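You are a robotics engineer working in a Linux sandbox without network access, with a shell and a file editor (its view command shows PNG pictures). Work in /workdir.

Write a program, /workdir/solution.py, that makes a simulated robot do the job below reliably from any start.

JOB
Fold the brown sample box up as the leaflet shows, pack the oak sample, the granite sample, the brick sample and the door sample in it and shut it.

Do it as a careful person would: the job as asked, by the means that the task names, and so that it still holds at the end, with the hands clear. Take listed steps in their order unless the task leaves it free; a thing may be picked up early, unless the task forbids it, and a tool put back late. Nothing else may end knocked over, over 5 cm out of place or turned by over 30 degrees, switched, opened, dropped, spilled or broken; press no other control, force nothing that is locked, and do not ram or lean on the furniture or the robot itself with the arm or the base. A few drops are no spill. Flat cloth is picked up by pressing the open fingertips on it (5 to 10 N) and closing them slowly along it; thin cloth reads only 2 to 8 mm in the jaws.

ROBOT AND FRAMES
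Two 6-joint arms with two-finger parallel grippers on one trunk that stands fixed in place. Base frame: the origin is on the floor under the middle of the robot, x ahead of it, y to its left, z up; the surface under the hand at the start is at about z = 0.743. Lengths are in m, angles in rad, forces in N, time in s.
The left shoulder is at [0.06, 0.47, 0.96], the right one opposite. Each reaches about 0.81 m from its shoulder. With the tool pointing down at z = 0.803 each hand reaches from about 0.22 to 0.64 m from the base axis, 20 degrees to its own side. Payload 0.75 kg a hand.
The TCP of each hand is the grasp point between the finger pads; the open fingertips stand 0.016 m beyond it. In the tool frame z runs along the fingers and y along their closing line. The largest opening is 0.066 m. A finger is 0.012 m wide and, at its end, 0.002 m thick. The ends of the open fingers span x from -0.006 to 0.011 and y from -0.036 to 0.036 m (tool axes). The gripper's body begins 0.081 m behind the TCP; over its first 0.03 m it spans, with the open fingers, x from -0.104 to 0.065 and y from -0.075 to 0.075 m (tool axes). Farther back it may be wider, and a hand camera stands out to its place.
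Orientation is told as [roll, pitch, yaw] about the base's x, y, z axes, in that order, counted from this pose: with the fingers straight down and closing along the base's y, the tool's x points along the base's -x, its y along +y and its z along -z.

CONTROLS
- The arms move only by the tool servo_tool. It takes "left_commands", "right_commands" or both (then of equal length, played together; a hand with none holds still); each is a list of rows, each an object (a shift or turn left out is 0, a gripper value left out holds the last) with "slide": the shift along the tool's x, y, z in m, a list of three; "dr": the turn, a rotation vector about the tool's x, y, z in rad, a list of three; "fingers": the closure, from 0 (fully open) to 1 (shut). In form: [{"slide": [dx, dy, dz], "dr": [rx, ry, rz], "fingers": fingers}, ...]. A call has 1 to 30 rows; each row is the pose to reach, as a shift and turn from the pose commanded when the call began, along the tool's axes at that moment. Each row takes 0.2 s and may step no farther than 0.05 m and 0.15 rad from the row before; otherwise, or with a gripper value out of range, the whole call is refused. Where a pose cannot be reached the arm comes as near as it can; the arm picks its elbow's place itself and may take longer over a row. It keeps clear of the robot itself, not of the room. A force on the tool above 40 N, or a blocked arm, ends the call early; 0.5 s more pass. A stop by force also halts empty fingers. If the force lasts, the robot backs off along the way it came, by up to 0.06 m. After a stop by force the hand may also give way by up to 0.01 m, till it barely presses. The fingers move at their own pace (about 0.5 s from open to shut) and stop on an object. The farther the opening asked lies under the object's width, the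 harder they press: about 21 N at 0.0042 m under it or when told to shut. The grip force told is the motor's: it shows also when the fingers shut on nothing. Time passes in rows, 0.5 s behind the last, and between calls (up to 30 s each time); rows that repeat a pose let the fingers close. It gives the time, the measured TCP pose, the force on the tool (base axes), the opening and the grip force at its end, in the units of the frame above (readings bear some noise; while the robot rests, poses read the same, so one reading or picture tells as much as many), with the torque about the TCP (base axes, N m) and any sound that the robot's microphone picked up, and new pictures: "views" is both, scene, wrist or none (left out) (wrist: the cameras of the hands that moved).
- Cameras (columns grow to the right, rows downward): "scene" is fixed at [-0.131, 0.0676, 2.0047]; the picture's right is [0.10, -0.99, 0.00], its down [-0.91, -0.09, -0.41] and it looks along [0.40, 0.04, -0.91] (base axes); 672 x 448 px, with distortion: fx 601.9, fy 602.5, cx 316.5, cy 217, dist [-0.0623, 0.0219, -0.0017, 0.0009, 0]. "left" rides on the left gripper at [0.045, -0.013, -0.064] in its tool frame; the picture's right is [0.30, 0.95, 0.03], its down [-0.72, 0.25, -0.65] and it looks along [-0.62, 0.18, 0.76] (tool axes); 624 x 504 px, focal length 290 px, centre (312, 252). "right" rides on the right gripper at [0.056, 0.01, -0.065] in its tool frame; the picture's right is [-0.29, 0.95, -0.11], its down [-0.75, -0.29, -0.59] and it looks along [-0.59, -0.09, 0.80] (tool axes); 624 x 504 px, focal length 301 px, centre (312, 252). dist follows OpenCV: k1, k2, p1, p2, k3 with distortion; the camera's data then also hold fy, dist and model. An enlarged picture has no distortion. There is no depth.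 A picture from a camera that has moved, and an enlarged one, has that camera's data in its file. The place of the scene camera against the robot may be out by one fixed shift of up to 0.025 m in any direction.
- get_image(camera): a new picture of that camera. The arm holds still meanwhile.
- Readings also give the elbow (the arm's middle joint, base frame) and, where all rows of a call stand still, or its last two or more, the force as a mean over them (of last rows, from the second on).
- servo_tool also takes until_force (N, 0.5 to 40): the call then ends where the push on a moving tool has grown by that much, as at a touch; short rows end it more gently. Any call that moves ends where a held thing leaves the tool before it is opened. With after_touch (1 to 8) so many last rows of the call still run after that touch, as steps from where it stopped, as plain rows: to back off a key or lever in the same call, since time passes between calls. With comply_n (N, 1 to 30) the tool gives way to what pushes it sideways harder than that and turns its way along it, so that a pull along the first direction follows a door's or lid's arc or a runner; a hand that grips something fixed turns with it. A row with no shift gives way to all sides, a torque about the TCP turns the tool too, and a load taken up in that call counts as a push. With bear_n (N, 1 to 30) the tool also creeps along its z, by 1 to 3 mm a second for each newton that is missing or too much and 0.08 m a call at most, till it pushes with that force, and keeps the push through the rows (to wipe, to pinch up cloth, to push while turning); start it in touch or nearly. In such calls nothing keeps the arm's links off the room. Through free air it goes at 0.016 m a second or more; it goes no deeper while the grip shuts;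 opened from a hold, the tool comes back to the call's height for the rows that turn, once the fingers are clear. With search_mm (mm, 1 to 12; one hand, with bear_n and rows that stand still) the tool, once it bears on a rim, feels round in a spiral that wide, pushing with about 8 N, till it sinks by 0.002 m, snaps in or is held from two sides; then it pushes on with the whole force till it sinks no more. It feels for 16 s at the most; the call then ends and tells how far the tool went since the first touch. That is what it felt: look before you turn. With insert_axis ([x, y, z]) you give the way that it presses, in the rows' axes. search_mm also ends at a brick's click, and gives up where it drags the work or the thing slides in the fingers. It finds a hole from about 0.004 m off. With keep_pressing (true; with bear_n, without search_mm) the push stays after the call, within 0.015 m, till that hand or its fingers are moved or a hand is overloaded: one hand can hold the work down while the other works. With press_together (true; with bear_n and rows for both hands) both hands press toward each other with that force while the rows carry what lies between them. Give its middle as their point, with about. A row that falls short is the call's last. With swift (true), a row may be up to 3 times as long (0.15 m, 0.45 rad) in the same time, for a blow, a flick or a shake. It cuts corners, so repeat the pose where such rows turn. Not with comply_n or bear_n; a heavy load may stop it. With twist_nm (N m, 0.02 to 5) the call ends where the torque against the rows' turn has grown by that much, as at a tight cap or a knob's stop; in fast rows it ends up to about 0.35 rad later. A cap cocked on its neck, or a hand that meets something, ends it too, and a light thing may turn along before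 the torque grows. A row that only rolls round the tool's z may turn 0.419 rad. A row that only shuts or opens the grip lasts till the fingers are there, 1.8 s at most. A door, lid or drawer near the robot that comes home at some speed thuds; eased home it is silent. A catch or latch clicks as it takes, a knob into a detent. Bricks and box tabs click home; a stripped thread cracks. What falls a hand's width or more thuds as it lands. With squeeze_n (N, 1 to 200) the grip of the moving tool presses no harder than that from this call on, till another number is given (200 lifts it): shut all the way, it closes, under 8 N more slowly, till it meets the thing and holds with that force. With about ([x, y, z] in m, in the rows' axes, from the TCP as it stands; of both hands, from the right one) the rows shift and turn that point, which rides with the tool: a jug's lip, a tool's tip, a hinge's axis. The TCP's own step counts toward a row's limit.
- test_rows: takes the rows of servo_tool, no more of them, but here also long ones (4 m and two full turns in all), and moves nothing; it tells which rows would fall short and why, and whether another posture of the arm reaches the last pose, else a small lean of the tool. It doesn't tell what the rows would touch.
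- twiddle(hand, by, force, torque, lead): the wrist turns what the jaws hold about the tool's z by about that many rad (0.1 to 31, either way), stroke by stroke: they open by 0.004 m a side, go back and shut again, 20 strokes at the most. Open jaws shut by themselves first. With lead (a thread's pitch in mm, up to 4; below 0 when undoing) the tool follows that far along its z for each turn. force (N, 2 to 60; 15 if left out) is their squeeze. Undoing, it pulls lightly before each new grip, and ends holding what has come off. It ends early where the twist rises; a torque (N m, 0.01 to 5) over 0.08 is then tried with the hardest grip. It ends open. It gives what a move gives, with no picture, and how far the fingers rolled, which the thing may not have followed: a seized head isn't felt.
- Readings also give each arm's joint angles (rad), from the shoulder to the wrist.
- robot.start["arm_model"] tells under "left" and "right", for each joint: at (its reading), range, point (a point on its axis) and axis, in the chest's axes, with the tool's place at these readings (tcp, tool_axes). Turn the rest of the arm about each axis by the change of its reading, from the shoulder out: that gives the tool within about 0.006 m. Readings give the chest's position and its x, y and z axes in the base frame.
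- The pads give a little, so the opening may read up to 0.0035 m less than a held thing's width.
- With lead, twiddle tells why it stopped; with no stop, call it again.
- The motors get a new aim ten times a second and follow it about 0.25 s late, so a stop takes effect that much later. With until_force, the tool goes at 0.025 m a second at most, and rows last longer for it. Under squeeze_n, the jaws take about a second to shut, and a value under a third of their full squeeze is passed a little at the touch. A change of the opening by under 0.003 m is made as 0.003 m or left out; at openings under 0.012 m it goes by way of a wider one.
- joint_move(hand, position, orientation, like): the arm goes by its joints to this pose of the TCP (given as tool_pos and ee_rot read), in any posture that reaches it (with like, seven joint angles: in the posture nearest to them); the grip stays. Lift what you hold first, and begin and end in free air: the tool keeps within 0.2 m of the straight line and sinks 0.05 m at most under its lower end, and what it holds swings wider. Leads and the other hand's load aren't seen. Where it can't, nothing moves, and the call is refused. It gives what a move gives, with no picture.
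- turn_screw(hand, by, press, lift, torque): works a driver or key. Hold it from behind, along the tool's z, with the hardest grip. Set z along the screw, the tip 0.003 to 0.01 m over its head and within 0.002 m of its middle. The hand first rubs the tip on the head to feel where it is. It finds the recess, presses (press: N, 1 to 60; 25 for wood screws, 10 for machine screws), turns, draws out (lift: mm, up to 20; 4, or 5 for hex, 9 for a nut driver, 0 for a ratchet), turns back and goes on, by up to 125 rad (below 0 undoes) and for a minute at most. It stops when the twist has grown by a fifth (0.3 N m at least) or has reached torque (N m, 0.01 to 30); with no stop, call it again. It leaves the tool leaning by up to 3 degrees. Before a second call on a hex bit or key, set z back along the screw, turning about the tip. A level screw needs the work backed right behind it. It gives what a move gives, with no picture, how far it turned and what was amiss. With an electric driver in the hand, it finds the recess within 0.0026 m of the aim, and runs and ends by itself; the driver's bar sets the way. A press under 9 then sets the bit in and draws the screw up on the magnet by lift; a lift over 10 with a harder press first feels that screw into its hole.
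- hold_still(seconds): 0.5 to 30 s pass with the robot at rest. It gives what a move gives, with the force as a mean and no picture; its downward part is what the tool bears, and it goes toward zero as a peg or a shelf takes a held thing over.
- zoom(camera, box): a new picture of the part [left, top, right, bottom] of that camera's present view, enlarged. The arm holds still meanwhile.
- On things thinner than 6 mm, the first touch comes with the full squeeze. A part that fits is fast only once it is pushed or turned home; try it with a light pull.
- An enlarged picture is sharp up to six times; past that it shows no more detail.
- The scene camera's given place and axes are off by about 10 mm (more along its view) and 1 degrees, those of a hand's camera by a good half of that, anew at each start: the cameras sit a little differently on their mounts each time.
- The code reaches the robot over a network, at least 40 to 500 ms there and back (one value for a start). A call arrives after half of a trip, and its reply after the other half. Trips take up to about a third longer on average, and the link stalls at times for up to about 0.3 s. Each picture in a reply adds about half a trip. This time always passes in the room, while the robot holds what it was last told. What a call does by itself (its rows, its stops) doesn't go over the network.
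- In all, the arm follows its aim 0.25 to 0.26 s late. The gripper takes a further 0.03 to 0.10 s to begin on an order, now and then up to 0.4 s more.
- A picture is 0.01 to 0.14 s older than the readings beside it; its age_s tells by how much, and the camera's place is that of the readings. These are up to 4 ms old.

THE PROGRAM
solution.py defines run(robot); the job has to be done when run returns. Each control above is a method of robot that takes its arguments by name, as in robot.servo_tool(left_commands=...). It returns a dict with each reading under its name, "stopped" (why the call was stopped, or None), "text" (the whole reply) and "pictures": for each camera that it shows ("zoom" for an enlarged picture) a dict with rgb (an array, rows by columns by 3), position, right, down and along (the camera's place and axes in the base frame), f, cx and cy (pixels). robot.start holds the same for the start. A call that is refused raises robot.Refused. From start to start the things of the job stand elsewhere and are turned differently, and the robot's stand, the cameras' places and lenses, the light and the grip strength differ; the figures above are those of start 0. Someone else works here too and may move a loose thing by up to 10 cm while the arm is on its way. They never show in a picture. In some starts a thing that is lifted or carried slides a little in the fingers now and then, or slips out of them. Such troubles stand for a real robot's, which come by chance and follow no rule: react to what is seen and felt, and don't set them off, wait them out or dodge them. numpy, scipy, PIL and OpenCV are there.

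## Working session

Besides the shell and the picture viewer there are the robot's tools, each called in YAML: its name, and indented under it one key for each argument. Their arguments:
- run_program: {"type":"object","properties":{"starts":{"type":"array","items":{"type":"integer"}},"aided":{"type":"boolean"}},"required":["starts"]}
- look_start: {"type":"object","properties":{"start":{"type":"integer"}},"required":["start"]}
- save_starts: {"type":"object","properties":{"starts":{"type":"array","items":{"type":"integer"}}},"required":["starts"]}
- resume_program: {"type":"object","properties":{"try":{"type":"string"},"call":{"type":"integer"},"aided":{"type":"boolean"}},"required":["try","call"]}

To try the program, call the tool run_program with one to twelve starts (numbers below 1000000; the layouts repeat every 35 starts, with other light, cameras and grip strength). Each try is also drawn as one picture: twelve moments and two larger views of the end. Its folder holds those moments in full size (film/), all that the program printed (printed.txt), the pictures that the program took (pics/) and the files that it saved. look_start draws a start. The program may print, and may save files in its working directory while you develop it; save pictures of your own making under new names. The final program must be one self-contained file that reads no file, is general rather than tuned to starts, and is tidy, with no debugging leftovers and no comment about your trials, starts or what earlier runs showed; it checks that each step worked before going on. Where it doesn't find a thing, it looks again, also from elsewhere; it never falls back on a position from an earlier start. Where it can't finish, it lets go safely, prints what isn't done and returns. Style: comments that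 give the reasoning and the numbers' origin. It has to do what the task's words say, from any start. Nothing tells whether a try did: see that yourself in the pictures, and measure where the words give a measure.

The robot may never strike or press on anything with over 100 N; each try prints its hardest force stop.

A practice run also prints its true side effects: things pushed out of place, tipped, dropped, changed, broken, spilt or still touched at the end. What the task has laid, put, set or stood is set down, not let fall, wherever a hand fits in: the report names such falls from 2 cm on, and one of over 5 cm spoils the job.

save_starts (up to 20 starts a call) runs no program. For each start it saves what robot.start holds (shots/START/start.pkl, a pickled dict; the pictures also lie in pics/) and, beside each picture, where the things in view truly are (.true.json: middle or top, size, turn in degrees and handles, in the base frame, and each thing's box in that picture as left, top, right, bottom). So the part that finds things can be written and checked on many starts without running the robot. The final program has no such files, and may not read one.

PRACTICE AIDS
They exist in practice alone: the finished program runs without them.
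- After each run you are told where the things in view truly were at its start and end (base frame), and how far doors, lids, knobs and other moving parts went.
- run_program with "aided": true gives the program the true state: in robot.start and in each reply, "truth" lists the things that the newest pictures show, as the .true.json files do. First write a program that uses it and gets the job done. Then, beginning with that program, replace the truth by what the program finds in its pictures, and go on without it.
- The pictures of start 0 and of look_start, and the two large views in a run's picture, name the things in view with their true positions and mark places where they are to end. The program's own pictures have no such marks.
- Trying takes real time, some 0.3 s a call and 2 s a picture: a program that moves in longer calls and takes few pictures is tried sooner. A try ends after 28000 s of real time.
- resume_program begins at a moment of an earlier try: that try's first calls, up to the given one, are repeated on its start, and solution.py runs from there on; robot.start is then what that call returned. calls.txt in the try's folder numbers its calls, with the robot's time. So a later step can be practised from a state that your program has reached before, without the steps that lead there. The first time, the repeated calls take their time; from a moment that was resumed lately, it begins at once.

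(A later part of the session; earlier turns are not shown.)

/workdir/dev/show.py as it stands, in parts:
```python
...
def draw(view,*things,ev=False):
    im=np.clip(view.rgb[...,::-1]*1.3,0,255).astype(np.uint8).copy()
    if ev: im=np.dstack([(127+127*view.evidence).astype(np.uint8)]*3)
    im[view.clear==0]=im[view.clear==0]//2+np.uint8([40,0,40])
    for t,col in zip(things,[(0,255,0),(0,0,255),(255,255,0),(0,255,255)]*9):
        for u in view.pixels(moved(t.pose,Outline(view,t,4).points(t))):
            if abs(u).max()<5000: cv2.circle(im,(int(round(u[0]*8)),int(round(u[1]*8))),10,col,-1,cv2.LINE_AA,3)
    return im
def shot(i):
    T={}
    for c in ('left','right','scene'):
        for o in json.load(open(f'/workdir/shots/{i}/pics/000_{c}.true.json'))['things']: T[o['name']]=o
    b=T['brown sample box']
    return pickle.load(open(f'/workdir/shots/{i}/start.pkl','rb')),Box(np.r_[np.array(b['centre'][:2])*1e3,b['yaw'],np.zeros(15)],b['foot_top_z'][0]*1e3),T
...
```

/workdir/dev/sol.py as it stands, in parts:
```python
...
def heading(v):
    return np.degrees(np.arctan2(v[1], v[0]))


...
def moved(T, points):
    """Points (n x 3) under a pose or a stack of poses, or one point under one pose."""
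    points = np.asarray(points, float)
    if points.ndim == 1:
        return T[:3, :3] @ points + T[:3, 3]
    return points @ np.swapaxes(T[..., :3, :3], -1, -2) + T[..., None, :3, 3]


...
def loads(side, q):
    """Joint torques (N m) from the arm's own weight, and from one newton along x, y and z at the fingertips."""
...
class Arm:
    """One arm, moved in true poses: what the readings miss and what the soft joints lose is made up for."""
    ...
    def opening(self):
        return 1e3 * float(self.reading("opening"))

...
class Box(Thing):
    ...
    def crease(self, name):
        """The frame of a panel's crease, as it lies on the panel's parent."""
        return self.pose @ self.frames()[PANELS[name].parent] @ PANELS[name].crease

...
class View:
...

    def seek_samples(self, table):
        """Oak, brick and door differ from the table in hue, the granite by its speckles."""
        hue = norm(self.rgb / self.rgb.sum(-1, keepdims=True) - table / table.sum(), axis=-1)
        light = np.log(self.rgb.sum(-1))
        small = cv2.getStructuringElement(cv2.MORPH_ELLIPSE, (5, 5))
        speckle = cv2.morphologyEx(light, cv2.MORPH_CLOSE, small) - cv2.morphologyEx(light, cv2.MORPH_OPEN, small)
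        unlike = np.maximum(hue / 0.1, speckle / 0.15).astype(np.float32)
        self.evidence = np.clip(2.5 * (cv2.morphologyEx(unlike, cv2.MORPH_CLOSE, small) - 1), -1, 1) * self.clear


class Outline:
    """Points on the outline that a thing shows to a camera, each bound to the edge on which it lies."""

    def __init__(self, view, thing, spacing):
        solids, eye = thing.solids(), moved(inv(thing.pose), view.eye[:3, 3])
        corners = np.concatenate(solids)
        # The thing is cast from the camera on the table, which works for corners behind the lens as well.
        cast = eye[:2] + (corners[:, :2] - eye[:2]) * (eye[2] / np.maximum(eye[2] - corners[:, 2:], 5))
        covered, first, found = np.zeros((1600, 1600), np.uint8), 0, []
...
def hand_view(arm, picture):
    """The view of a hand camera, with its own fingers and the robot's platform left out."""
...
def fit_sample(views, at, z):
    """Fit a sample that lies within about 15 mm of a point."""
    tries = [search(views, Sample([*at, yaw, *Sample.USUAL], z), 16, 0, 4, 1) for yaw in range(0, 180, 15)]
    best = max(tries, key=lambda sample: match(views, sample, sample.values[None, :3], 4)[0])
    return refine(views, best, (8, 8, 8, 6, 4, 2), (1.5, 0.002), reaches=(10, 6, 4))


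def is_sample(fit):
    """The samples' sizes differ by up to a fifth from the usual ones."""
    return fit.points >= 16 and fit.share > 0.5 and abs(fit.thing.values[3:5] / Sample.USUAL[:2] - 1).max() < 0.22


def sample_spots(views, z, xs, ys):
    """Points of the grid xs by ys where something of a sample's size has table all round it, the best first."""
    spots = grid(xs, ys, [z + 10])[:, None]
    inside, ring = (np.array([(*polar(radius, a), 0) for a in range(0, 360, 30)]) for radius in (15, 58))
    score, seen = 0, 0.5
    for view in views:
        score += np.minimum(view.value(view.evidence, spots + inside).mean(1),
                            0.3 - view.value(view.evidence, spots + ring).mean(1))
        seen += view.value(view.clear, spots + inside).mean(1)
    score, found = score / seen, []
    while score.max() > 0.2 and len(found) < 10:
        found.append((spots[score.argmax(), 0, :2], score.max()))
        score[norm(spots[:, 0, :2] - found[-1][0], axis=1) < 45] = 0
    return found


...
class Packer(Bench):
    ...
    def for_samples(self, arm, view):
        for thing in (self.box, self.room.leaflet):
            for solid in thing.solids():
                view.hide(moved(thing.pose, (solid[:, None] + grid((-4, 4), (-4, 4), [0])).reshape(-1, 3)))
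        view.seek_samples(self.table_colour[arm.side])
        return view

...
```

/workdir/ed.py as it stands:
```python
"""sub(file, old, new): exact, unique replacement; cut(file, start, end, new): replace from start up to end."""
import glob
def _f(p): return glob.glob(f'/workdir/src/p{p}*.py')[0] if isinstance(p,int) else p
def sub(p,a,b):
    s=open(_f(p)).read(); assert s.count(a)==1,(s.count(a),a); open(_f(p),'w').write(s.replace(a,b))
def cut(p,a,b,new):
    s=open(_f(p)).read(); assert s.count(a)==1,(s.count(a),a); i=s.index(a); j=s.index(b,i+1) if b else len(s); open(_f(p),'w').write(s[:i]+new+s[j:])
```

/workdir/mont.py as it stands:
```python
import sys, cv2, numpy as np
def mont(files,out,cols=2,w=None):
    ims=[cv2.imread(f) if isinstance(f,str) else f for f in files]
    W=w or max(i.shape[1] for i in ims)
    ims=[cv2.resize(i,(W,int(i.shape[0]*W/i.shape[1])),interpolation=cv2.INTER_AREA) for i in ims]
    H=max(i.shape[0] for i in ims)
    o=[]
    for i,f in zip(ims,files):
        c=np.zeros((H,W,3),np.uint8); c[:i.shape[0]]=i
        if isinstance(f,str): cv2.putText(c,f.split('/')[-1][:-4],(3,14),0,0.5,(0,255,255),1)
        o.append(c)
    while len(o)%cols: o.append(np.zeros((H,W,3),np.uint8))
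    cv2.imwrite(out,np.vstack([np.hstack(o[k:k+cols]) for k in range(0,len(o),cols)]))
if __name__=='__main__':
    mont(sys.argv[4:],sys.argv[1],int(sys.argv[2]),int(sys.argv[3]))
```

```bash
cd /workdir && cat >> dev/show.py <<'E'
import harness
def rundir(r): return sorted(glob.glob('/workdir/runs/%s'%r) or glob.glob('/workdir/runs/%s*'%r))[0]
def load(r,n=10**9):
    d=rundir(r); S=pickle.load(open(d+'/states.pkl','rb')); S=[s for s in S if s[0]<=n] or S[:1]
    return pickle.load(open(d+'/log.pkl','rb')),(pickle.loads(S[-1][4]) if S else None)
def pics(r,L):
    """log number -> (camera, picture)"""
    d=rundir(r); J={}
    for f in sorted(glob.glob(d+'/pics/*.png')):
        if '/000_' not in f: J.setdefault(f.split('_')[-1][:-4],[]).append(f)
    out={}
    for c,fs in J.items():
        fs.sort(key=lambda f:int(f.split('/')[-1].split('_')[0])); es=[e for e in L if c in e['pictures']]
        for e,f in zip(es[::-1],fs[::-1]) if len(fs)>=len(es) else zip(es,fs): out[e['n']]=(c,e['pictures'][c],f)
    return out
def view_at(L,J,PP,n):
    c,p,f=PP[n]; p=dict(p,rgb=cv2.imread(f)[...,::-1]); a=getattr(J,c); a.reply=[e for e in L if e['n']<=n and 'left_opening' in e][-1]; return hand_view(a,p)
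E
cat > tmp/t.py <<'E'
from show import *
ims=[]
for r in ('062_start7','062_start5','062_start14'):
    L,J=load(r,90 if r!='062_start14' else 72); PP=pics(r,L); print(J.table_colour)
    ns=[n for n in sorted(PP) if n>62 and PP[n][0]=='right'][:2]
    for n in ns:
        v=J.for_samples(J.right,view_at(L,J,PP,n)); ims+=[draw(v),draw(v,ev=True)]
mont(ims,'tmp/a.png',4,480)
E
./py tmp/t.py
```

```text
{'left': array([ 83.4,  91.1, 105. ], dtype=float32), 'right': array([ 78.2,  84.5, 103.6], dtype=float32)}
{'left': array([ 98.2,  99.5, 119.3], dtype=float32), 'right': array([82.1, 88.4, 97.9], dtype=float32)}
{'left': array([ 90.9, 111.4, 121.8], dtype=float32), 'right': array([107.6, 119.2, 145.8], dtype=float32)}
```

View /workdir/tmp/a.png

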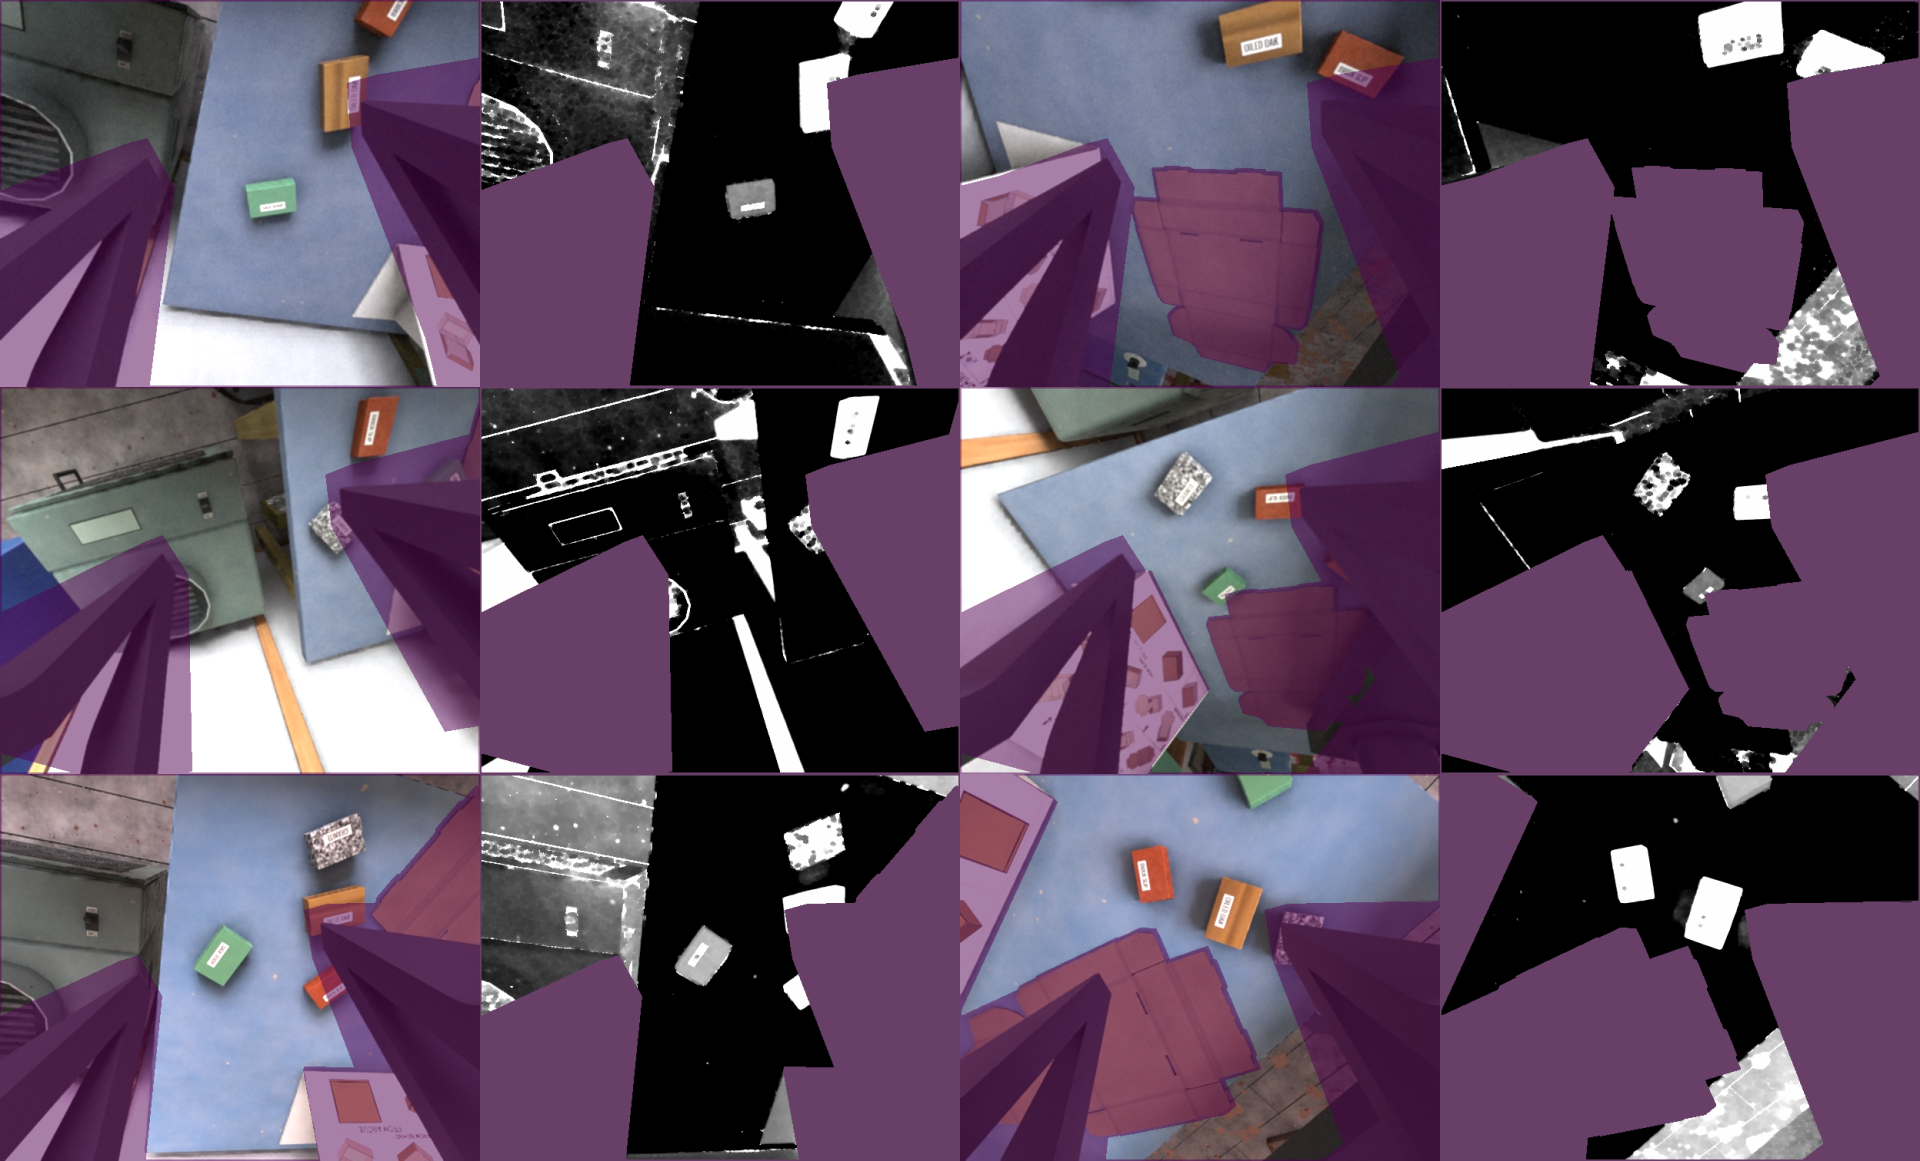

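```bash
cd /workdir && cat > tmp/e.py <<'E'
from ed import *
cut(4,"    def seek_samples(","class Outline",'''    def seek_samples(self, table, z):
        """Against the table's colour, oak and brick are 1.3 redder and the door 0.3 greener, in logarithms of the
        channels' ratios.  The grey granite is told by its speckles, which are under 6 mm wide."""
        def disc(mm):
            size = 2 * int(mm * self.lens["f"] / (self.eye[2, 3] - z) / 2) + 1
            return cv2.getStructuringElement(cv2.MORPH_ELLIPSE, (size, size))

        tint, light = np.log(self.rgb / table), np.log(self.rgb.sum(-1))
        speckle = cv2.morphologyEx(light, cv2.MORPH_CLOSE, disc(6)) - cv2.morphologyEx(light, cv2.MORPH_OPEN, disc(6))
        unlike = np.maximum.reduce([tint @ (1, 0, -1) / 0.7, tint @ (-0.5, 1, -0.5) / 0.15, speckle / 0.12])
        unlike = cv2.morphologyEx(unlike.astype(np.float32) * self.clear, cv2.MORPH_CLOSE, disc(12))
        self.evidence = np.clip(2.5 * (unlike - 1), -1, 1) * self.clear


''')
sub(9,"view.seek_samples(self.table_colour[arm.side])","view.seek_samples(self.table_colour[arm.side], self.box.z)")
sub(5,'''    while score.max() > 0.2 and len(found) < 10:''','''    while score.max() > 0.3 and len(found) < 8:''')
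sub(5,"fit.points >= 16 and fit.share > 0.5","fit.points >= 25 and fit.share > 0.6")
E
./py tmp/e.py; cat > tmp/t.py <<'E'
from show import *
ims=[]
for r in ('062_start7','062_start5','062_start14'):
    L,J=load(r,90 if r!='062_start14' else 72); PP=pics(r,L); V=[]
    ns=[n for n in sorted(PP) if 62<n<(88 if r!='062_start14' else 72) and PP[n][0]!='scene']
    V=[J.for_samples(getattr(J,PP[n][0]),view_at(L,J,PP,n)) for n in ns]
    for k in sorted({3,len(V)}):
        print(r,k)
        for at,sc in sample_spots(V[:k],J.box.z,range(180, 760, 8), range(-380, 420, 8)):
            f=fit_sample(V[:k],at,J.box.z); print('  %.2f'%sc,f.thing.values,f.points,'%.2f'%f.share)
    ims+=[draw(v,ev=True) for v in V[:3]]
mont(ims,'tmp/a.png',3,400)
E
./py tmp/t.py
```

```text
062_start7 3
  0.83 [418.  -59.6  14.5  79.3  49.4  21. ] 123 0.75
  0.80 [ 561.7 -122.6  102.6   66.4   49.8   20.4] 99 0.79
  0.78 [321.5 -36.2 162.8  64.4  41.1  19.5] 52 0.47
  0.58 [ 260.4 -119.    84.2   69.6   48.7   20.7] 18 0.31
  0.52 [ 751.5 -329.2  155.8   68.    44.8   20.5] 11 0.44
  0.46 [ 707.7 -308.6  154.1   68.    44.9   20.5] 19 0.42
  0.37 [ 168.6 -188.9   79.6   68.4   44.6   20.4] 13 0.27
  0.34 [ 559.7 -389.2  124.7   69.1   42.5   20.4] 5 0.10
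062_start7 9
  0.92 [ 562.2 -123.   102.8   66.4   51.    17.5] 283 0.83
  0.91 [417.7 -59.4  14.4  80.5  49.6  16.7] 251 0.75
  0.83 [319.8 -35.7 163.4  69.2  41.3  17.2] 83 0.48
  0.72 [ 260.1 -119.1   84.    69.5   48.6   20.5] 37 0.31
  0.55 [ 289.5 -225.4   -3.2   72.4   43.4   20.5] 21 0.30
  0.50 [ 275.3 -328.9   80.9   67.9   44.6   20.5] 11 0.39
  0.42 [415.8 -59.7  14.5  75.3  49.6  16.6] 217 0.69
  0.37 [ 162.5 -165.2   89.2   67.7   45.2   20.6] 10 0.19
062_start5 3
  0.84 [485.7  -1.8  48.   69.3  50.9  20.5] 96 0.70
  0.82 [351.4  19.7   5.1  63.5  38.9  18.4] 134 0.92
  0.79 [422.5 172.5  49.7  66.5  44.6  20. ] 87 0.96
  0.50 [ 428.4 -356.6   91.6   68.2   45.    20.5] 9 0.15
  0.44 [ 565.2 -253.    77.8   66.1   45.9   20.8] 22 0.24
  0.43 [ 330.3 -141.6    3.    67.6   42.1   20.8] 29 0.39
  0.38 [ 648.9 -237.9  104.1   69.8   47.7   20.7] 34 0.32
062_start5 9
  0.92 [485.   -1.3  47.7  72.6  51.2  14.8] 303 0.77
  0.91 [421.4 173.2  49.5  68.9  45.9  17.1] 286 0.91
  0.86 [350.8  19.2   5.1  63.   39.2  17.5] 212 0.92
  0.82 [227.7 108.9 144.6  66.4  45.9  19.2] 91 0.76
  0.34 [ 333.2 -152.4   12.7   65.4   53.7   21.3] 52 0.32
  0.33 [227.5 109.  144.8  66.6  46.2  19. ] 79 0.68
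062_start14 3
  0.84 [ 487.1 -165.7  148.9   71.5   51.5   19.6] 135 0.84
  0.82 [415.4 -24.  107.2  75.8  52.3  21.4] 140 0.85
  0.80 [334.7 -43.9 116.5  62.9  47.4  19. ] 92 0.78
  0.79 [527.8  -3.1 131.9  63.9  43.   19.5] 84 0.88
  0.58 [ 370.5 -367.    85.2   67.1   48.2   20.6] 16 0.34
  0.50 [ 392.7 -315.2   84.2   67.6   44.9   20.5] 15 0.26
  0.43 [ 489.7 -177.2   57.5   68.3   54.7   20.5] 54 0.36
  0.32 [261.4 188.2 107.7  66.5  44.8  20.4] 9 0.32
```

View /workdir/tmp/a.png

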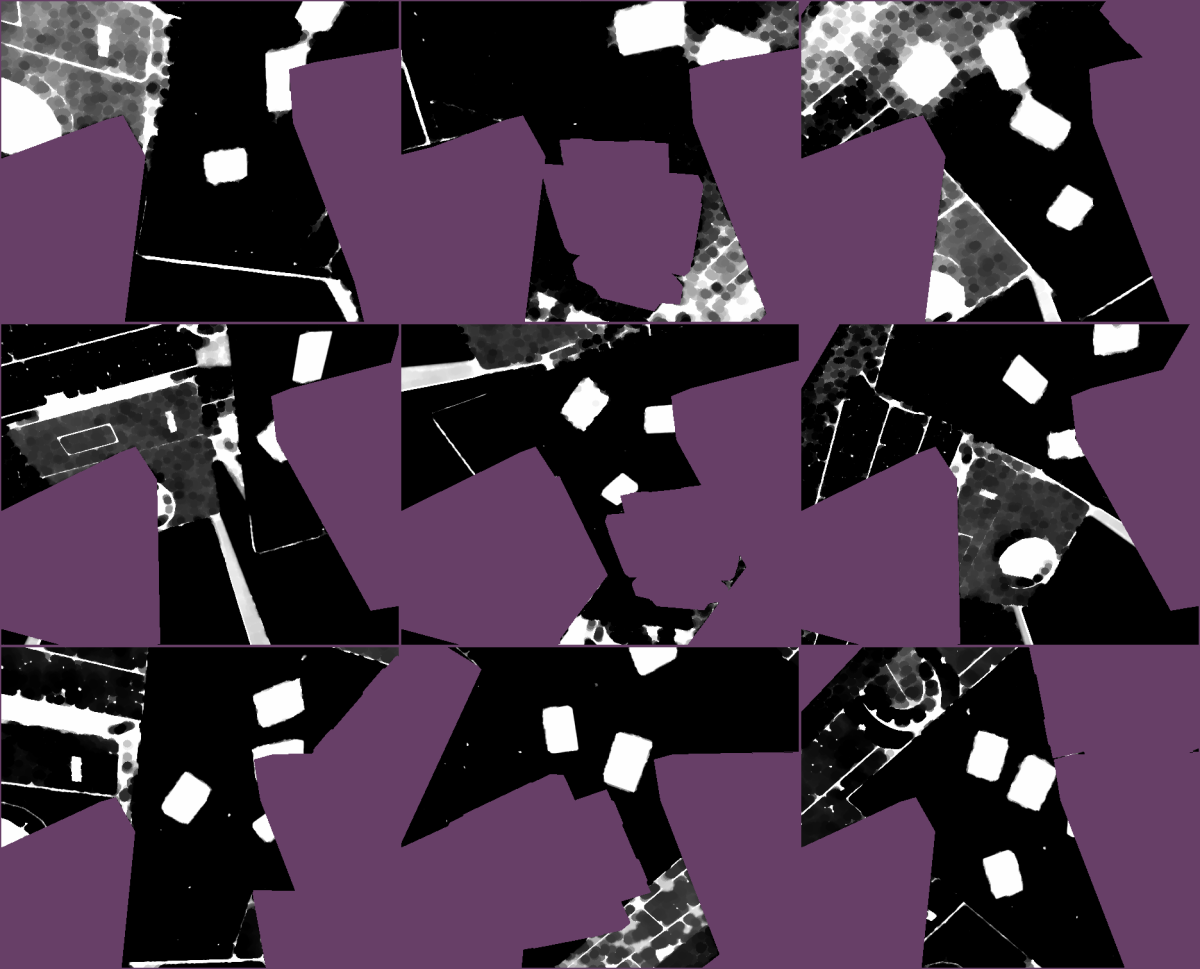

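```bash
cd /workdir && cat > tmp/e.py <<'E'
from ed import *
sub(4,"tint, light = np.log(self.rgb / table), np.log(self.rgb.sum(-1))","tint, light = np.log(self.rgb / table), np.log(self.rgb.sum(-1) + 200)  # The 200 tame the grain in shadow.")
sub(4,"tint @ (1, 0, -1) / 0.7, tint @ (-0.5, 1, -0.5) / 0.15, speckle / 0.12","tint @ (1, 0, -1) / 0.8, tint @ (-0.5, 1, -0.5) / 0.18, speckle / 0.11")
sub(5,"(8, 8, 8, 6, 4, 2)","(8, 8, 8, 6, 4, 0.3)")
sub(5,"score.max() > 0.3 and","score.max() > 0.45 and")
sub(5,"fit.points >= 25 and fit.share > 0.6","fit.points >= 25 and fit.share > 0.55")
E
./py tmp/e.py; ./py tmp/t.py | grep -v " 0\.[0-3][0-9]$"; cat > tmp/t2.py <<'E'
from show import *
ims=[]
for r,ns in (('062_start0',[52]),('062_start1',[52,56]),('062_start11',[51,55]),('062_start5',[157])):
    L=pickle.load(open(rundir(r)+'/log.pkl','rb')); PP=pics(r,L)
    for n in ns:
        c,p,f=PP[n]; p=dict(p,rgb=cv2.imread(f)[...,::-1]); s=shot(r.split('start')[1])[0]; a=Arm(SimpleNamespace(start=s),c); a.reply=L[n-2]; ims.append(draw(hand_view(a,p)))
mont(ims,'tmp/a.png',3,400)
E
./py tmp/t2.py
```

```text
062_start7 3
  0.80 [ 560.8 -122.9  103.    65.6   45.4   20.4] 117 0.96
  0.79 [320.7 -36.7 162.2  62.8  38.5  20.5] 96 0.92
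  0.78 [417.4 -59.1  14.5  74.3  46.7  20.4] 133 0.87
  0.65 [ 260.1 -123.5   85.5   68.1   43.2   20.5] 29 0.50
062_start7 9
  0.92 [ 561.  -123.1  103.    64.4   46.2   19.9] 307 0.93
  0.87 [416.6 -59.6  14.5  74.   46.1  20.1] 268 0.85
  0.85 [321.  -36.7 162.3  62.5  37.8  20.4] 140 0.88
  0.77 [ 259.6 -120.1   85.8   56.3   42.1   20.5] 70 0.69
062_start5 3
  0.82 [350.5  19.1   5.2  61.6  37.2  20.4] 135 1.00
  0.76 [482.8  -1.1  47.3  62.5  44.5  20.5] 90 0.72
  0.76 [421.9 173.   49.1  64.8  43.4  20.4] 89 1.00
  0.58 [ 585.2 -260.5   15.    83.6   43.7   20.5] 38 0.43
062_start5 9
  0.90 [420.7 172.8  49.1  65.5  43.9  20.1] 295 0.95
  0.88 [481.9  -1.3  47.6  64.4  44.6  20.4] 243 0.68
  0.83 [349.9  18.8   5.2  61.   37.   20.3] 219 1.00
  0.69 [227.  107.4 144.5  64.1  38.6  20.5] 99 0.88
062_start14 3
  0.84 [ 485.9 -165.7  149.    68.    48.5   20.5] 134 0.89
  0.83 [414.9 -23.8 107.4  74.1  48.7  20.5] 146 0.97
  0.80 [334.1 -44.1 116.5  60.5  41.7  20.5] 92 0.87
  0.79 [526.2  -3.5 132.4  62.2  40.   20.5] 81 0.93
```

View /workdir/tmp/a.png

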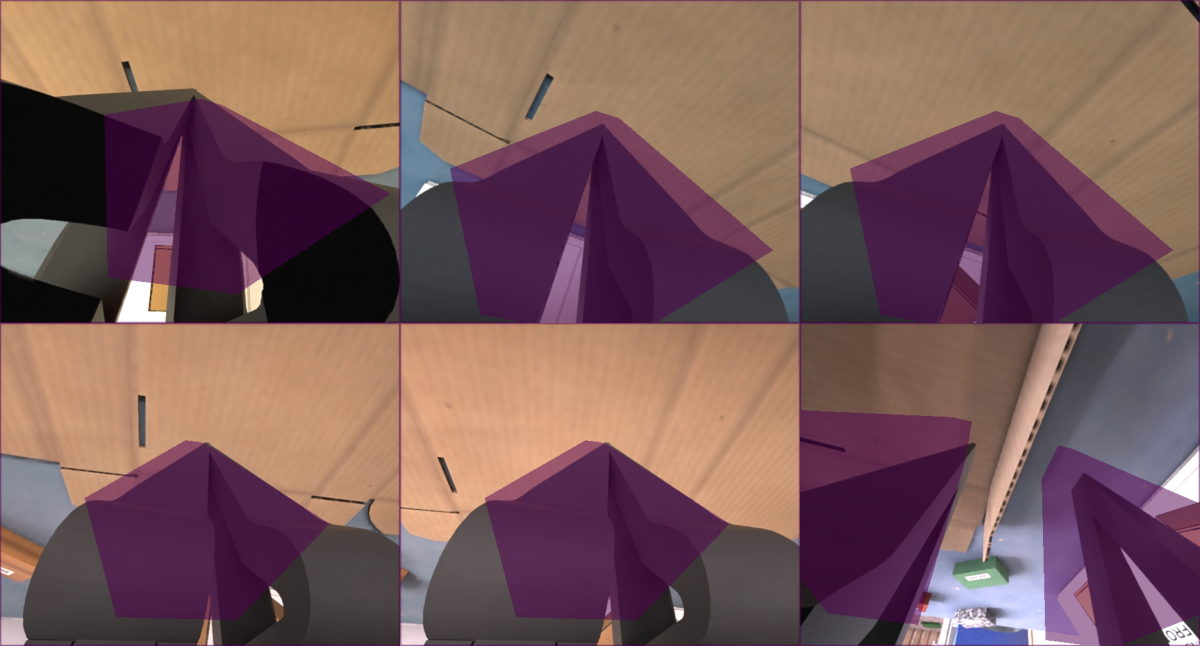

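```bash
cd /workdir && cat > dev/l.py <<'E'
"""l.py RUN a b crease: fingertips in a crease's frame"""
from show import *
a0,a1=int(sys.argv[2]),int(sys.argv[3]); L,J=load(sys.argv[1],a0); a=J.left; name=sys.argv[4]; H=J.box.crease(name); keys=sys.argv[5].split(',') if len(sys.argv)>5 else [harness.SHORT[name]]
for e,nx in zip(L,L[1:]+L[-1:]):
    if a0<=e['n']<=a1 and e['call']=='servo_tool':
        a.reply=e; T=inv(H)@a.at(); A=inv(H)@e['at']; f=np.sign(np.cross(T[:3,1],-T[:3,2])@-Y); o=a.opening()/2*f
        tr=(nx if nx['call'] in('get_image','zoom') else e).get('truth') or []
        ang={''.join(w[0] for w in o_['name'].split()[3:]):o_['now'] for o_ in tr if 'now' in o_}; B=[o_ for o_ in tr if o_['name']=='brown sample box']
        print(e['n'],'in %.0f,%.1f out %.0f,%.1f a%.0f'%(*moved(T,[0,-o,0])[::2],*moved(T,[0,o,0])[::2],heading(-T[:3:2,2])),'e%.0f,%.0f'%tuple((T-A)[:3:2,3]),'F%.0f,%.0f,%.0f'%tuple(H[:3,:3].T@e['left_ft_force']),'o%.1f g%.0f'%(a.opening(),e['left_grasp_force']),*['%.0f'%ang[k] for k in keys if k in ang],*['B%.0f,%.0f,%.0f t%s'%(*moved(inv(H),np.array(b['centre'])*1e3),b.get('tilt')) for b in B])
E
./py dev/l.py 062_start14 74 100 "far side"; ./py dev/l.py 062_start14 176 188 "far side"
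```

```text
74 in -8,27.0 out 57,22.9 a87 e-3,1 F2,-0,2 o65.8 g0 0 B-87,4,-2 t0
76 in -10,7.5 out 56,3.2 a86 e-4,-1 F-0,-0,3 o65.8 g0 0 B-87,4,-2 t0
77 in -9,5.9 out 57,1.8 a86 e-3,-3 F-9,2,7 o65.3 g0 -0 B-87,4,-2 t0
78 in -6,6.3 out 59,1.9 a86 e-0,-2 F-8,1,4 o65.5 g0 -0 B-84,3,-2 t0
79 in -9,9.0 out 57,4.6 a87 e-3,0 F10,-1,-2 o65.8 g0 -0 B-85,2,-2 t0
80 in -7,10.4 out 58,6.4 a86 e-2,2 F-6,1,1 o65.8 g0 -0 B-85,2,-2 t0
81 in -5,5.1 out 60,1.6 a87 e0,4 F-6,0,7 o65.3 g0 -0 B-83,2,-2 t0
82 in -5,4.1 out 61,1.1 a87 e1,3 F-2,1,20 o65.5 g0 -0 B-82,2,-2 t0
83 in -4,2.6 out 61,0.7 a88 e1,1 F5,0,27 o65.5 g0 -0 B-82,2,-2 t0
84 in -5,1.4 out 61,0.9 a89 e1,0 F8,0,24 o66.0 g0 -0 B-82,2,-2 t0
85 in -5,1.0 out 60,1.4 a90 e0,-1 F11,-0,26 o65.5 g0 -0 B-82,2,-2 t0
86 in -3,0.9 out 51,1.2 a90 e-1,-1 F-1,-2,26 o54.1 g4 -0 B-82,2,-2 t0
87 in -3,1.0 out 48,2.8 a92 e1,-0 F9,-1,19 o51.7 g0 0 B-82,2,-2 t0
88 in -3,1.0 out 48,4.4 a94 e2,-1 F7,-2,28 o51.9 g0 0 B-82,2,-2 t0
89 in -4,1.2 out 47,5.7 a95 e1,-1 F9,-1,24 o51.3 g0 0 B-82,2,-2 t0
90 in -4,1.0 out 47,7.4 a97 e1,-1 F9,-3,24 o51.3 g0 0 B-82,2,-2 t0
91 in -4,1.2 out 47,9.0 a99 e1,-1 F7,-1,26 o51.3 g0 0 B-82,2,-2 t0
92 in -4,1.3 out 46,10.7 a101 e1,-0 F9,-2,26 o51.2 g0 0 B-82,2,-2 t0
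93 in -4,1.4 out 46,11.8 a102 e2,-1 F6,-2,24 o51.3 g0 0 B-82,2,-2 t0
94 in -4,1.5 out 44,16.2 a107 e1,-1 F7,-3,25 o50.7 g0 0 B-82,2,-2 t0
95 in -5,1.8 out 43,20.8 a112 e2,-1 F5,-1,26 o50.7 g0 0 B-82,2,-2 t0
96 in -5,2.2 out 41,25.2 a117 e2,-1 F1,-2,29 o50.7 g0 0 B-82,2,-2 t0
97 in -4,2.3 out 39,29.3 a122 e3,-1 F-4,-2,29 o50.8 g0 0 B-82,2,-2 t0
98 in -5,2.5 out 36,33.2 a127 e3,-1 F-9,0,30 o50.8 g0 0 B-82,2,-2 t0
99 in -5,2.5 out 33,36.0 a132 e3,-1 F-9,2,29 o50.3 g0 0 B-82,2,-2 t0
100 in 1,2.5 out 49,22.1 a112 e7,1 F-6,-0,12 o52.4 g0 0 B-77,2,-2 t0
176 in 12,71.4 out 51,71.3 a89 e-4,33 F-4,-1,1 o38.8 g0 27 B-88,4,-2 t0
177 in 15,36.2 out 54,36.2 a90 e-1,-2 F-0,1,1 o38.8 g0 27 B-88,4,-2 t0
179 in 15,35.5 out 54,35.4 a90 e-0,-3 F-7,-2,0 o38.8 g0 27 B-88,4,-2 t0
180 in 18,42.2 out 57,42.3 a90 e2,4 F9,2,-2 o38.8 g0 27 B-88,4,-2 t0
181 in 16,40.1 out 55,40.3 a90 e1,2 F9,4,-2 o38.8 g0 27 B-88,4,-2 t0
182 in 17,38.5 out 56,38.7 a90 e2,1 F-4,-2,1 o38.8 g0 27 B-88,4,-2 t0
183 in 0,42.1 out 2,42.1 a90 e1,1 F6,2,-1 o2.0 g28 89 B-88,6,-2 t0
184 in 0,42.1 out 2,42.1 a90 e1,1 F6,3,-2 o2.0 g28 89 B-88,6,-2 t0
185 in -26,29.2 out -25,30.5 a134 e7,4 F-2,-1,9 o1.9 g28 134 B-83,6,-2 t0
186 in -3,40.8 out -0,41.1 a96 e-0,-1 F-5,-2,1 o2.4 g10 95 B-86,3,-2 t0
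187 in -1,41.4 out 1,41.5 a92 e1,-0 F-6,-3,-0 o2.4 g9 92 B-87,3,-2 t0
188 in -19,77.1 out 16,78.4 a92 e1,2 F-0,-1,-3 o34.3 g0 78 B-86,3,-2 t0
```

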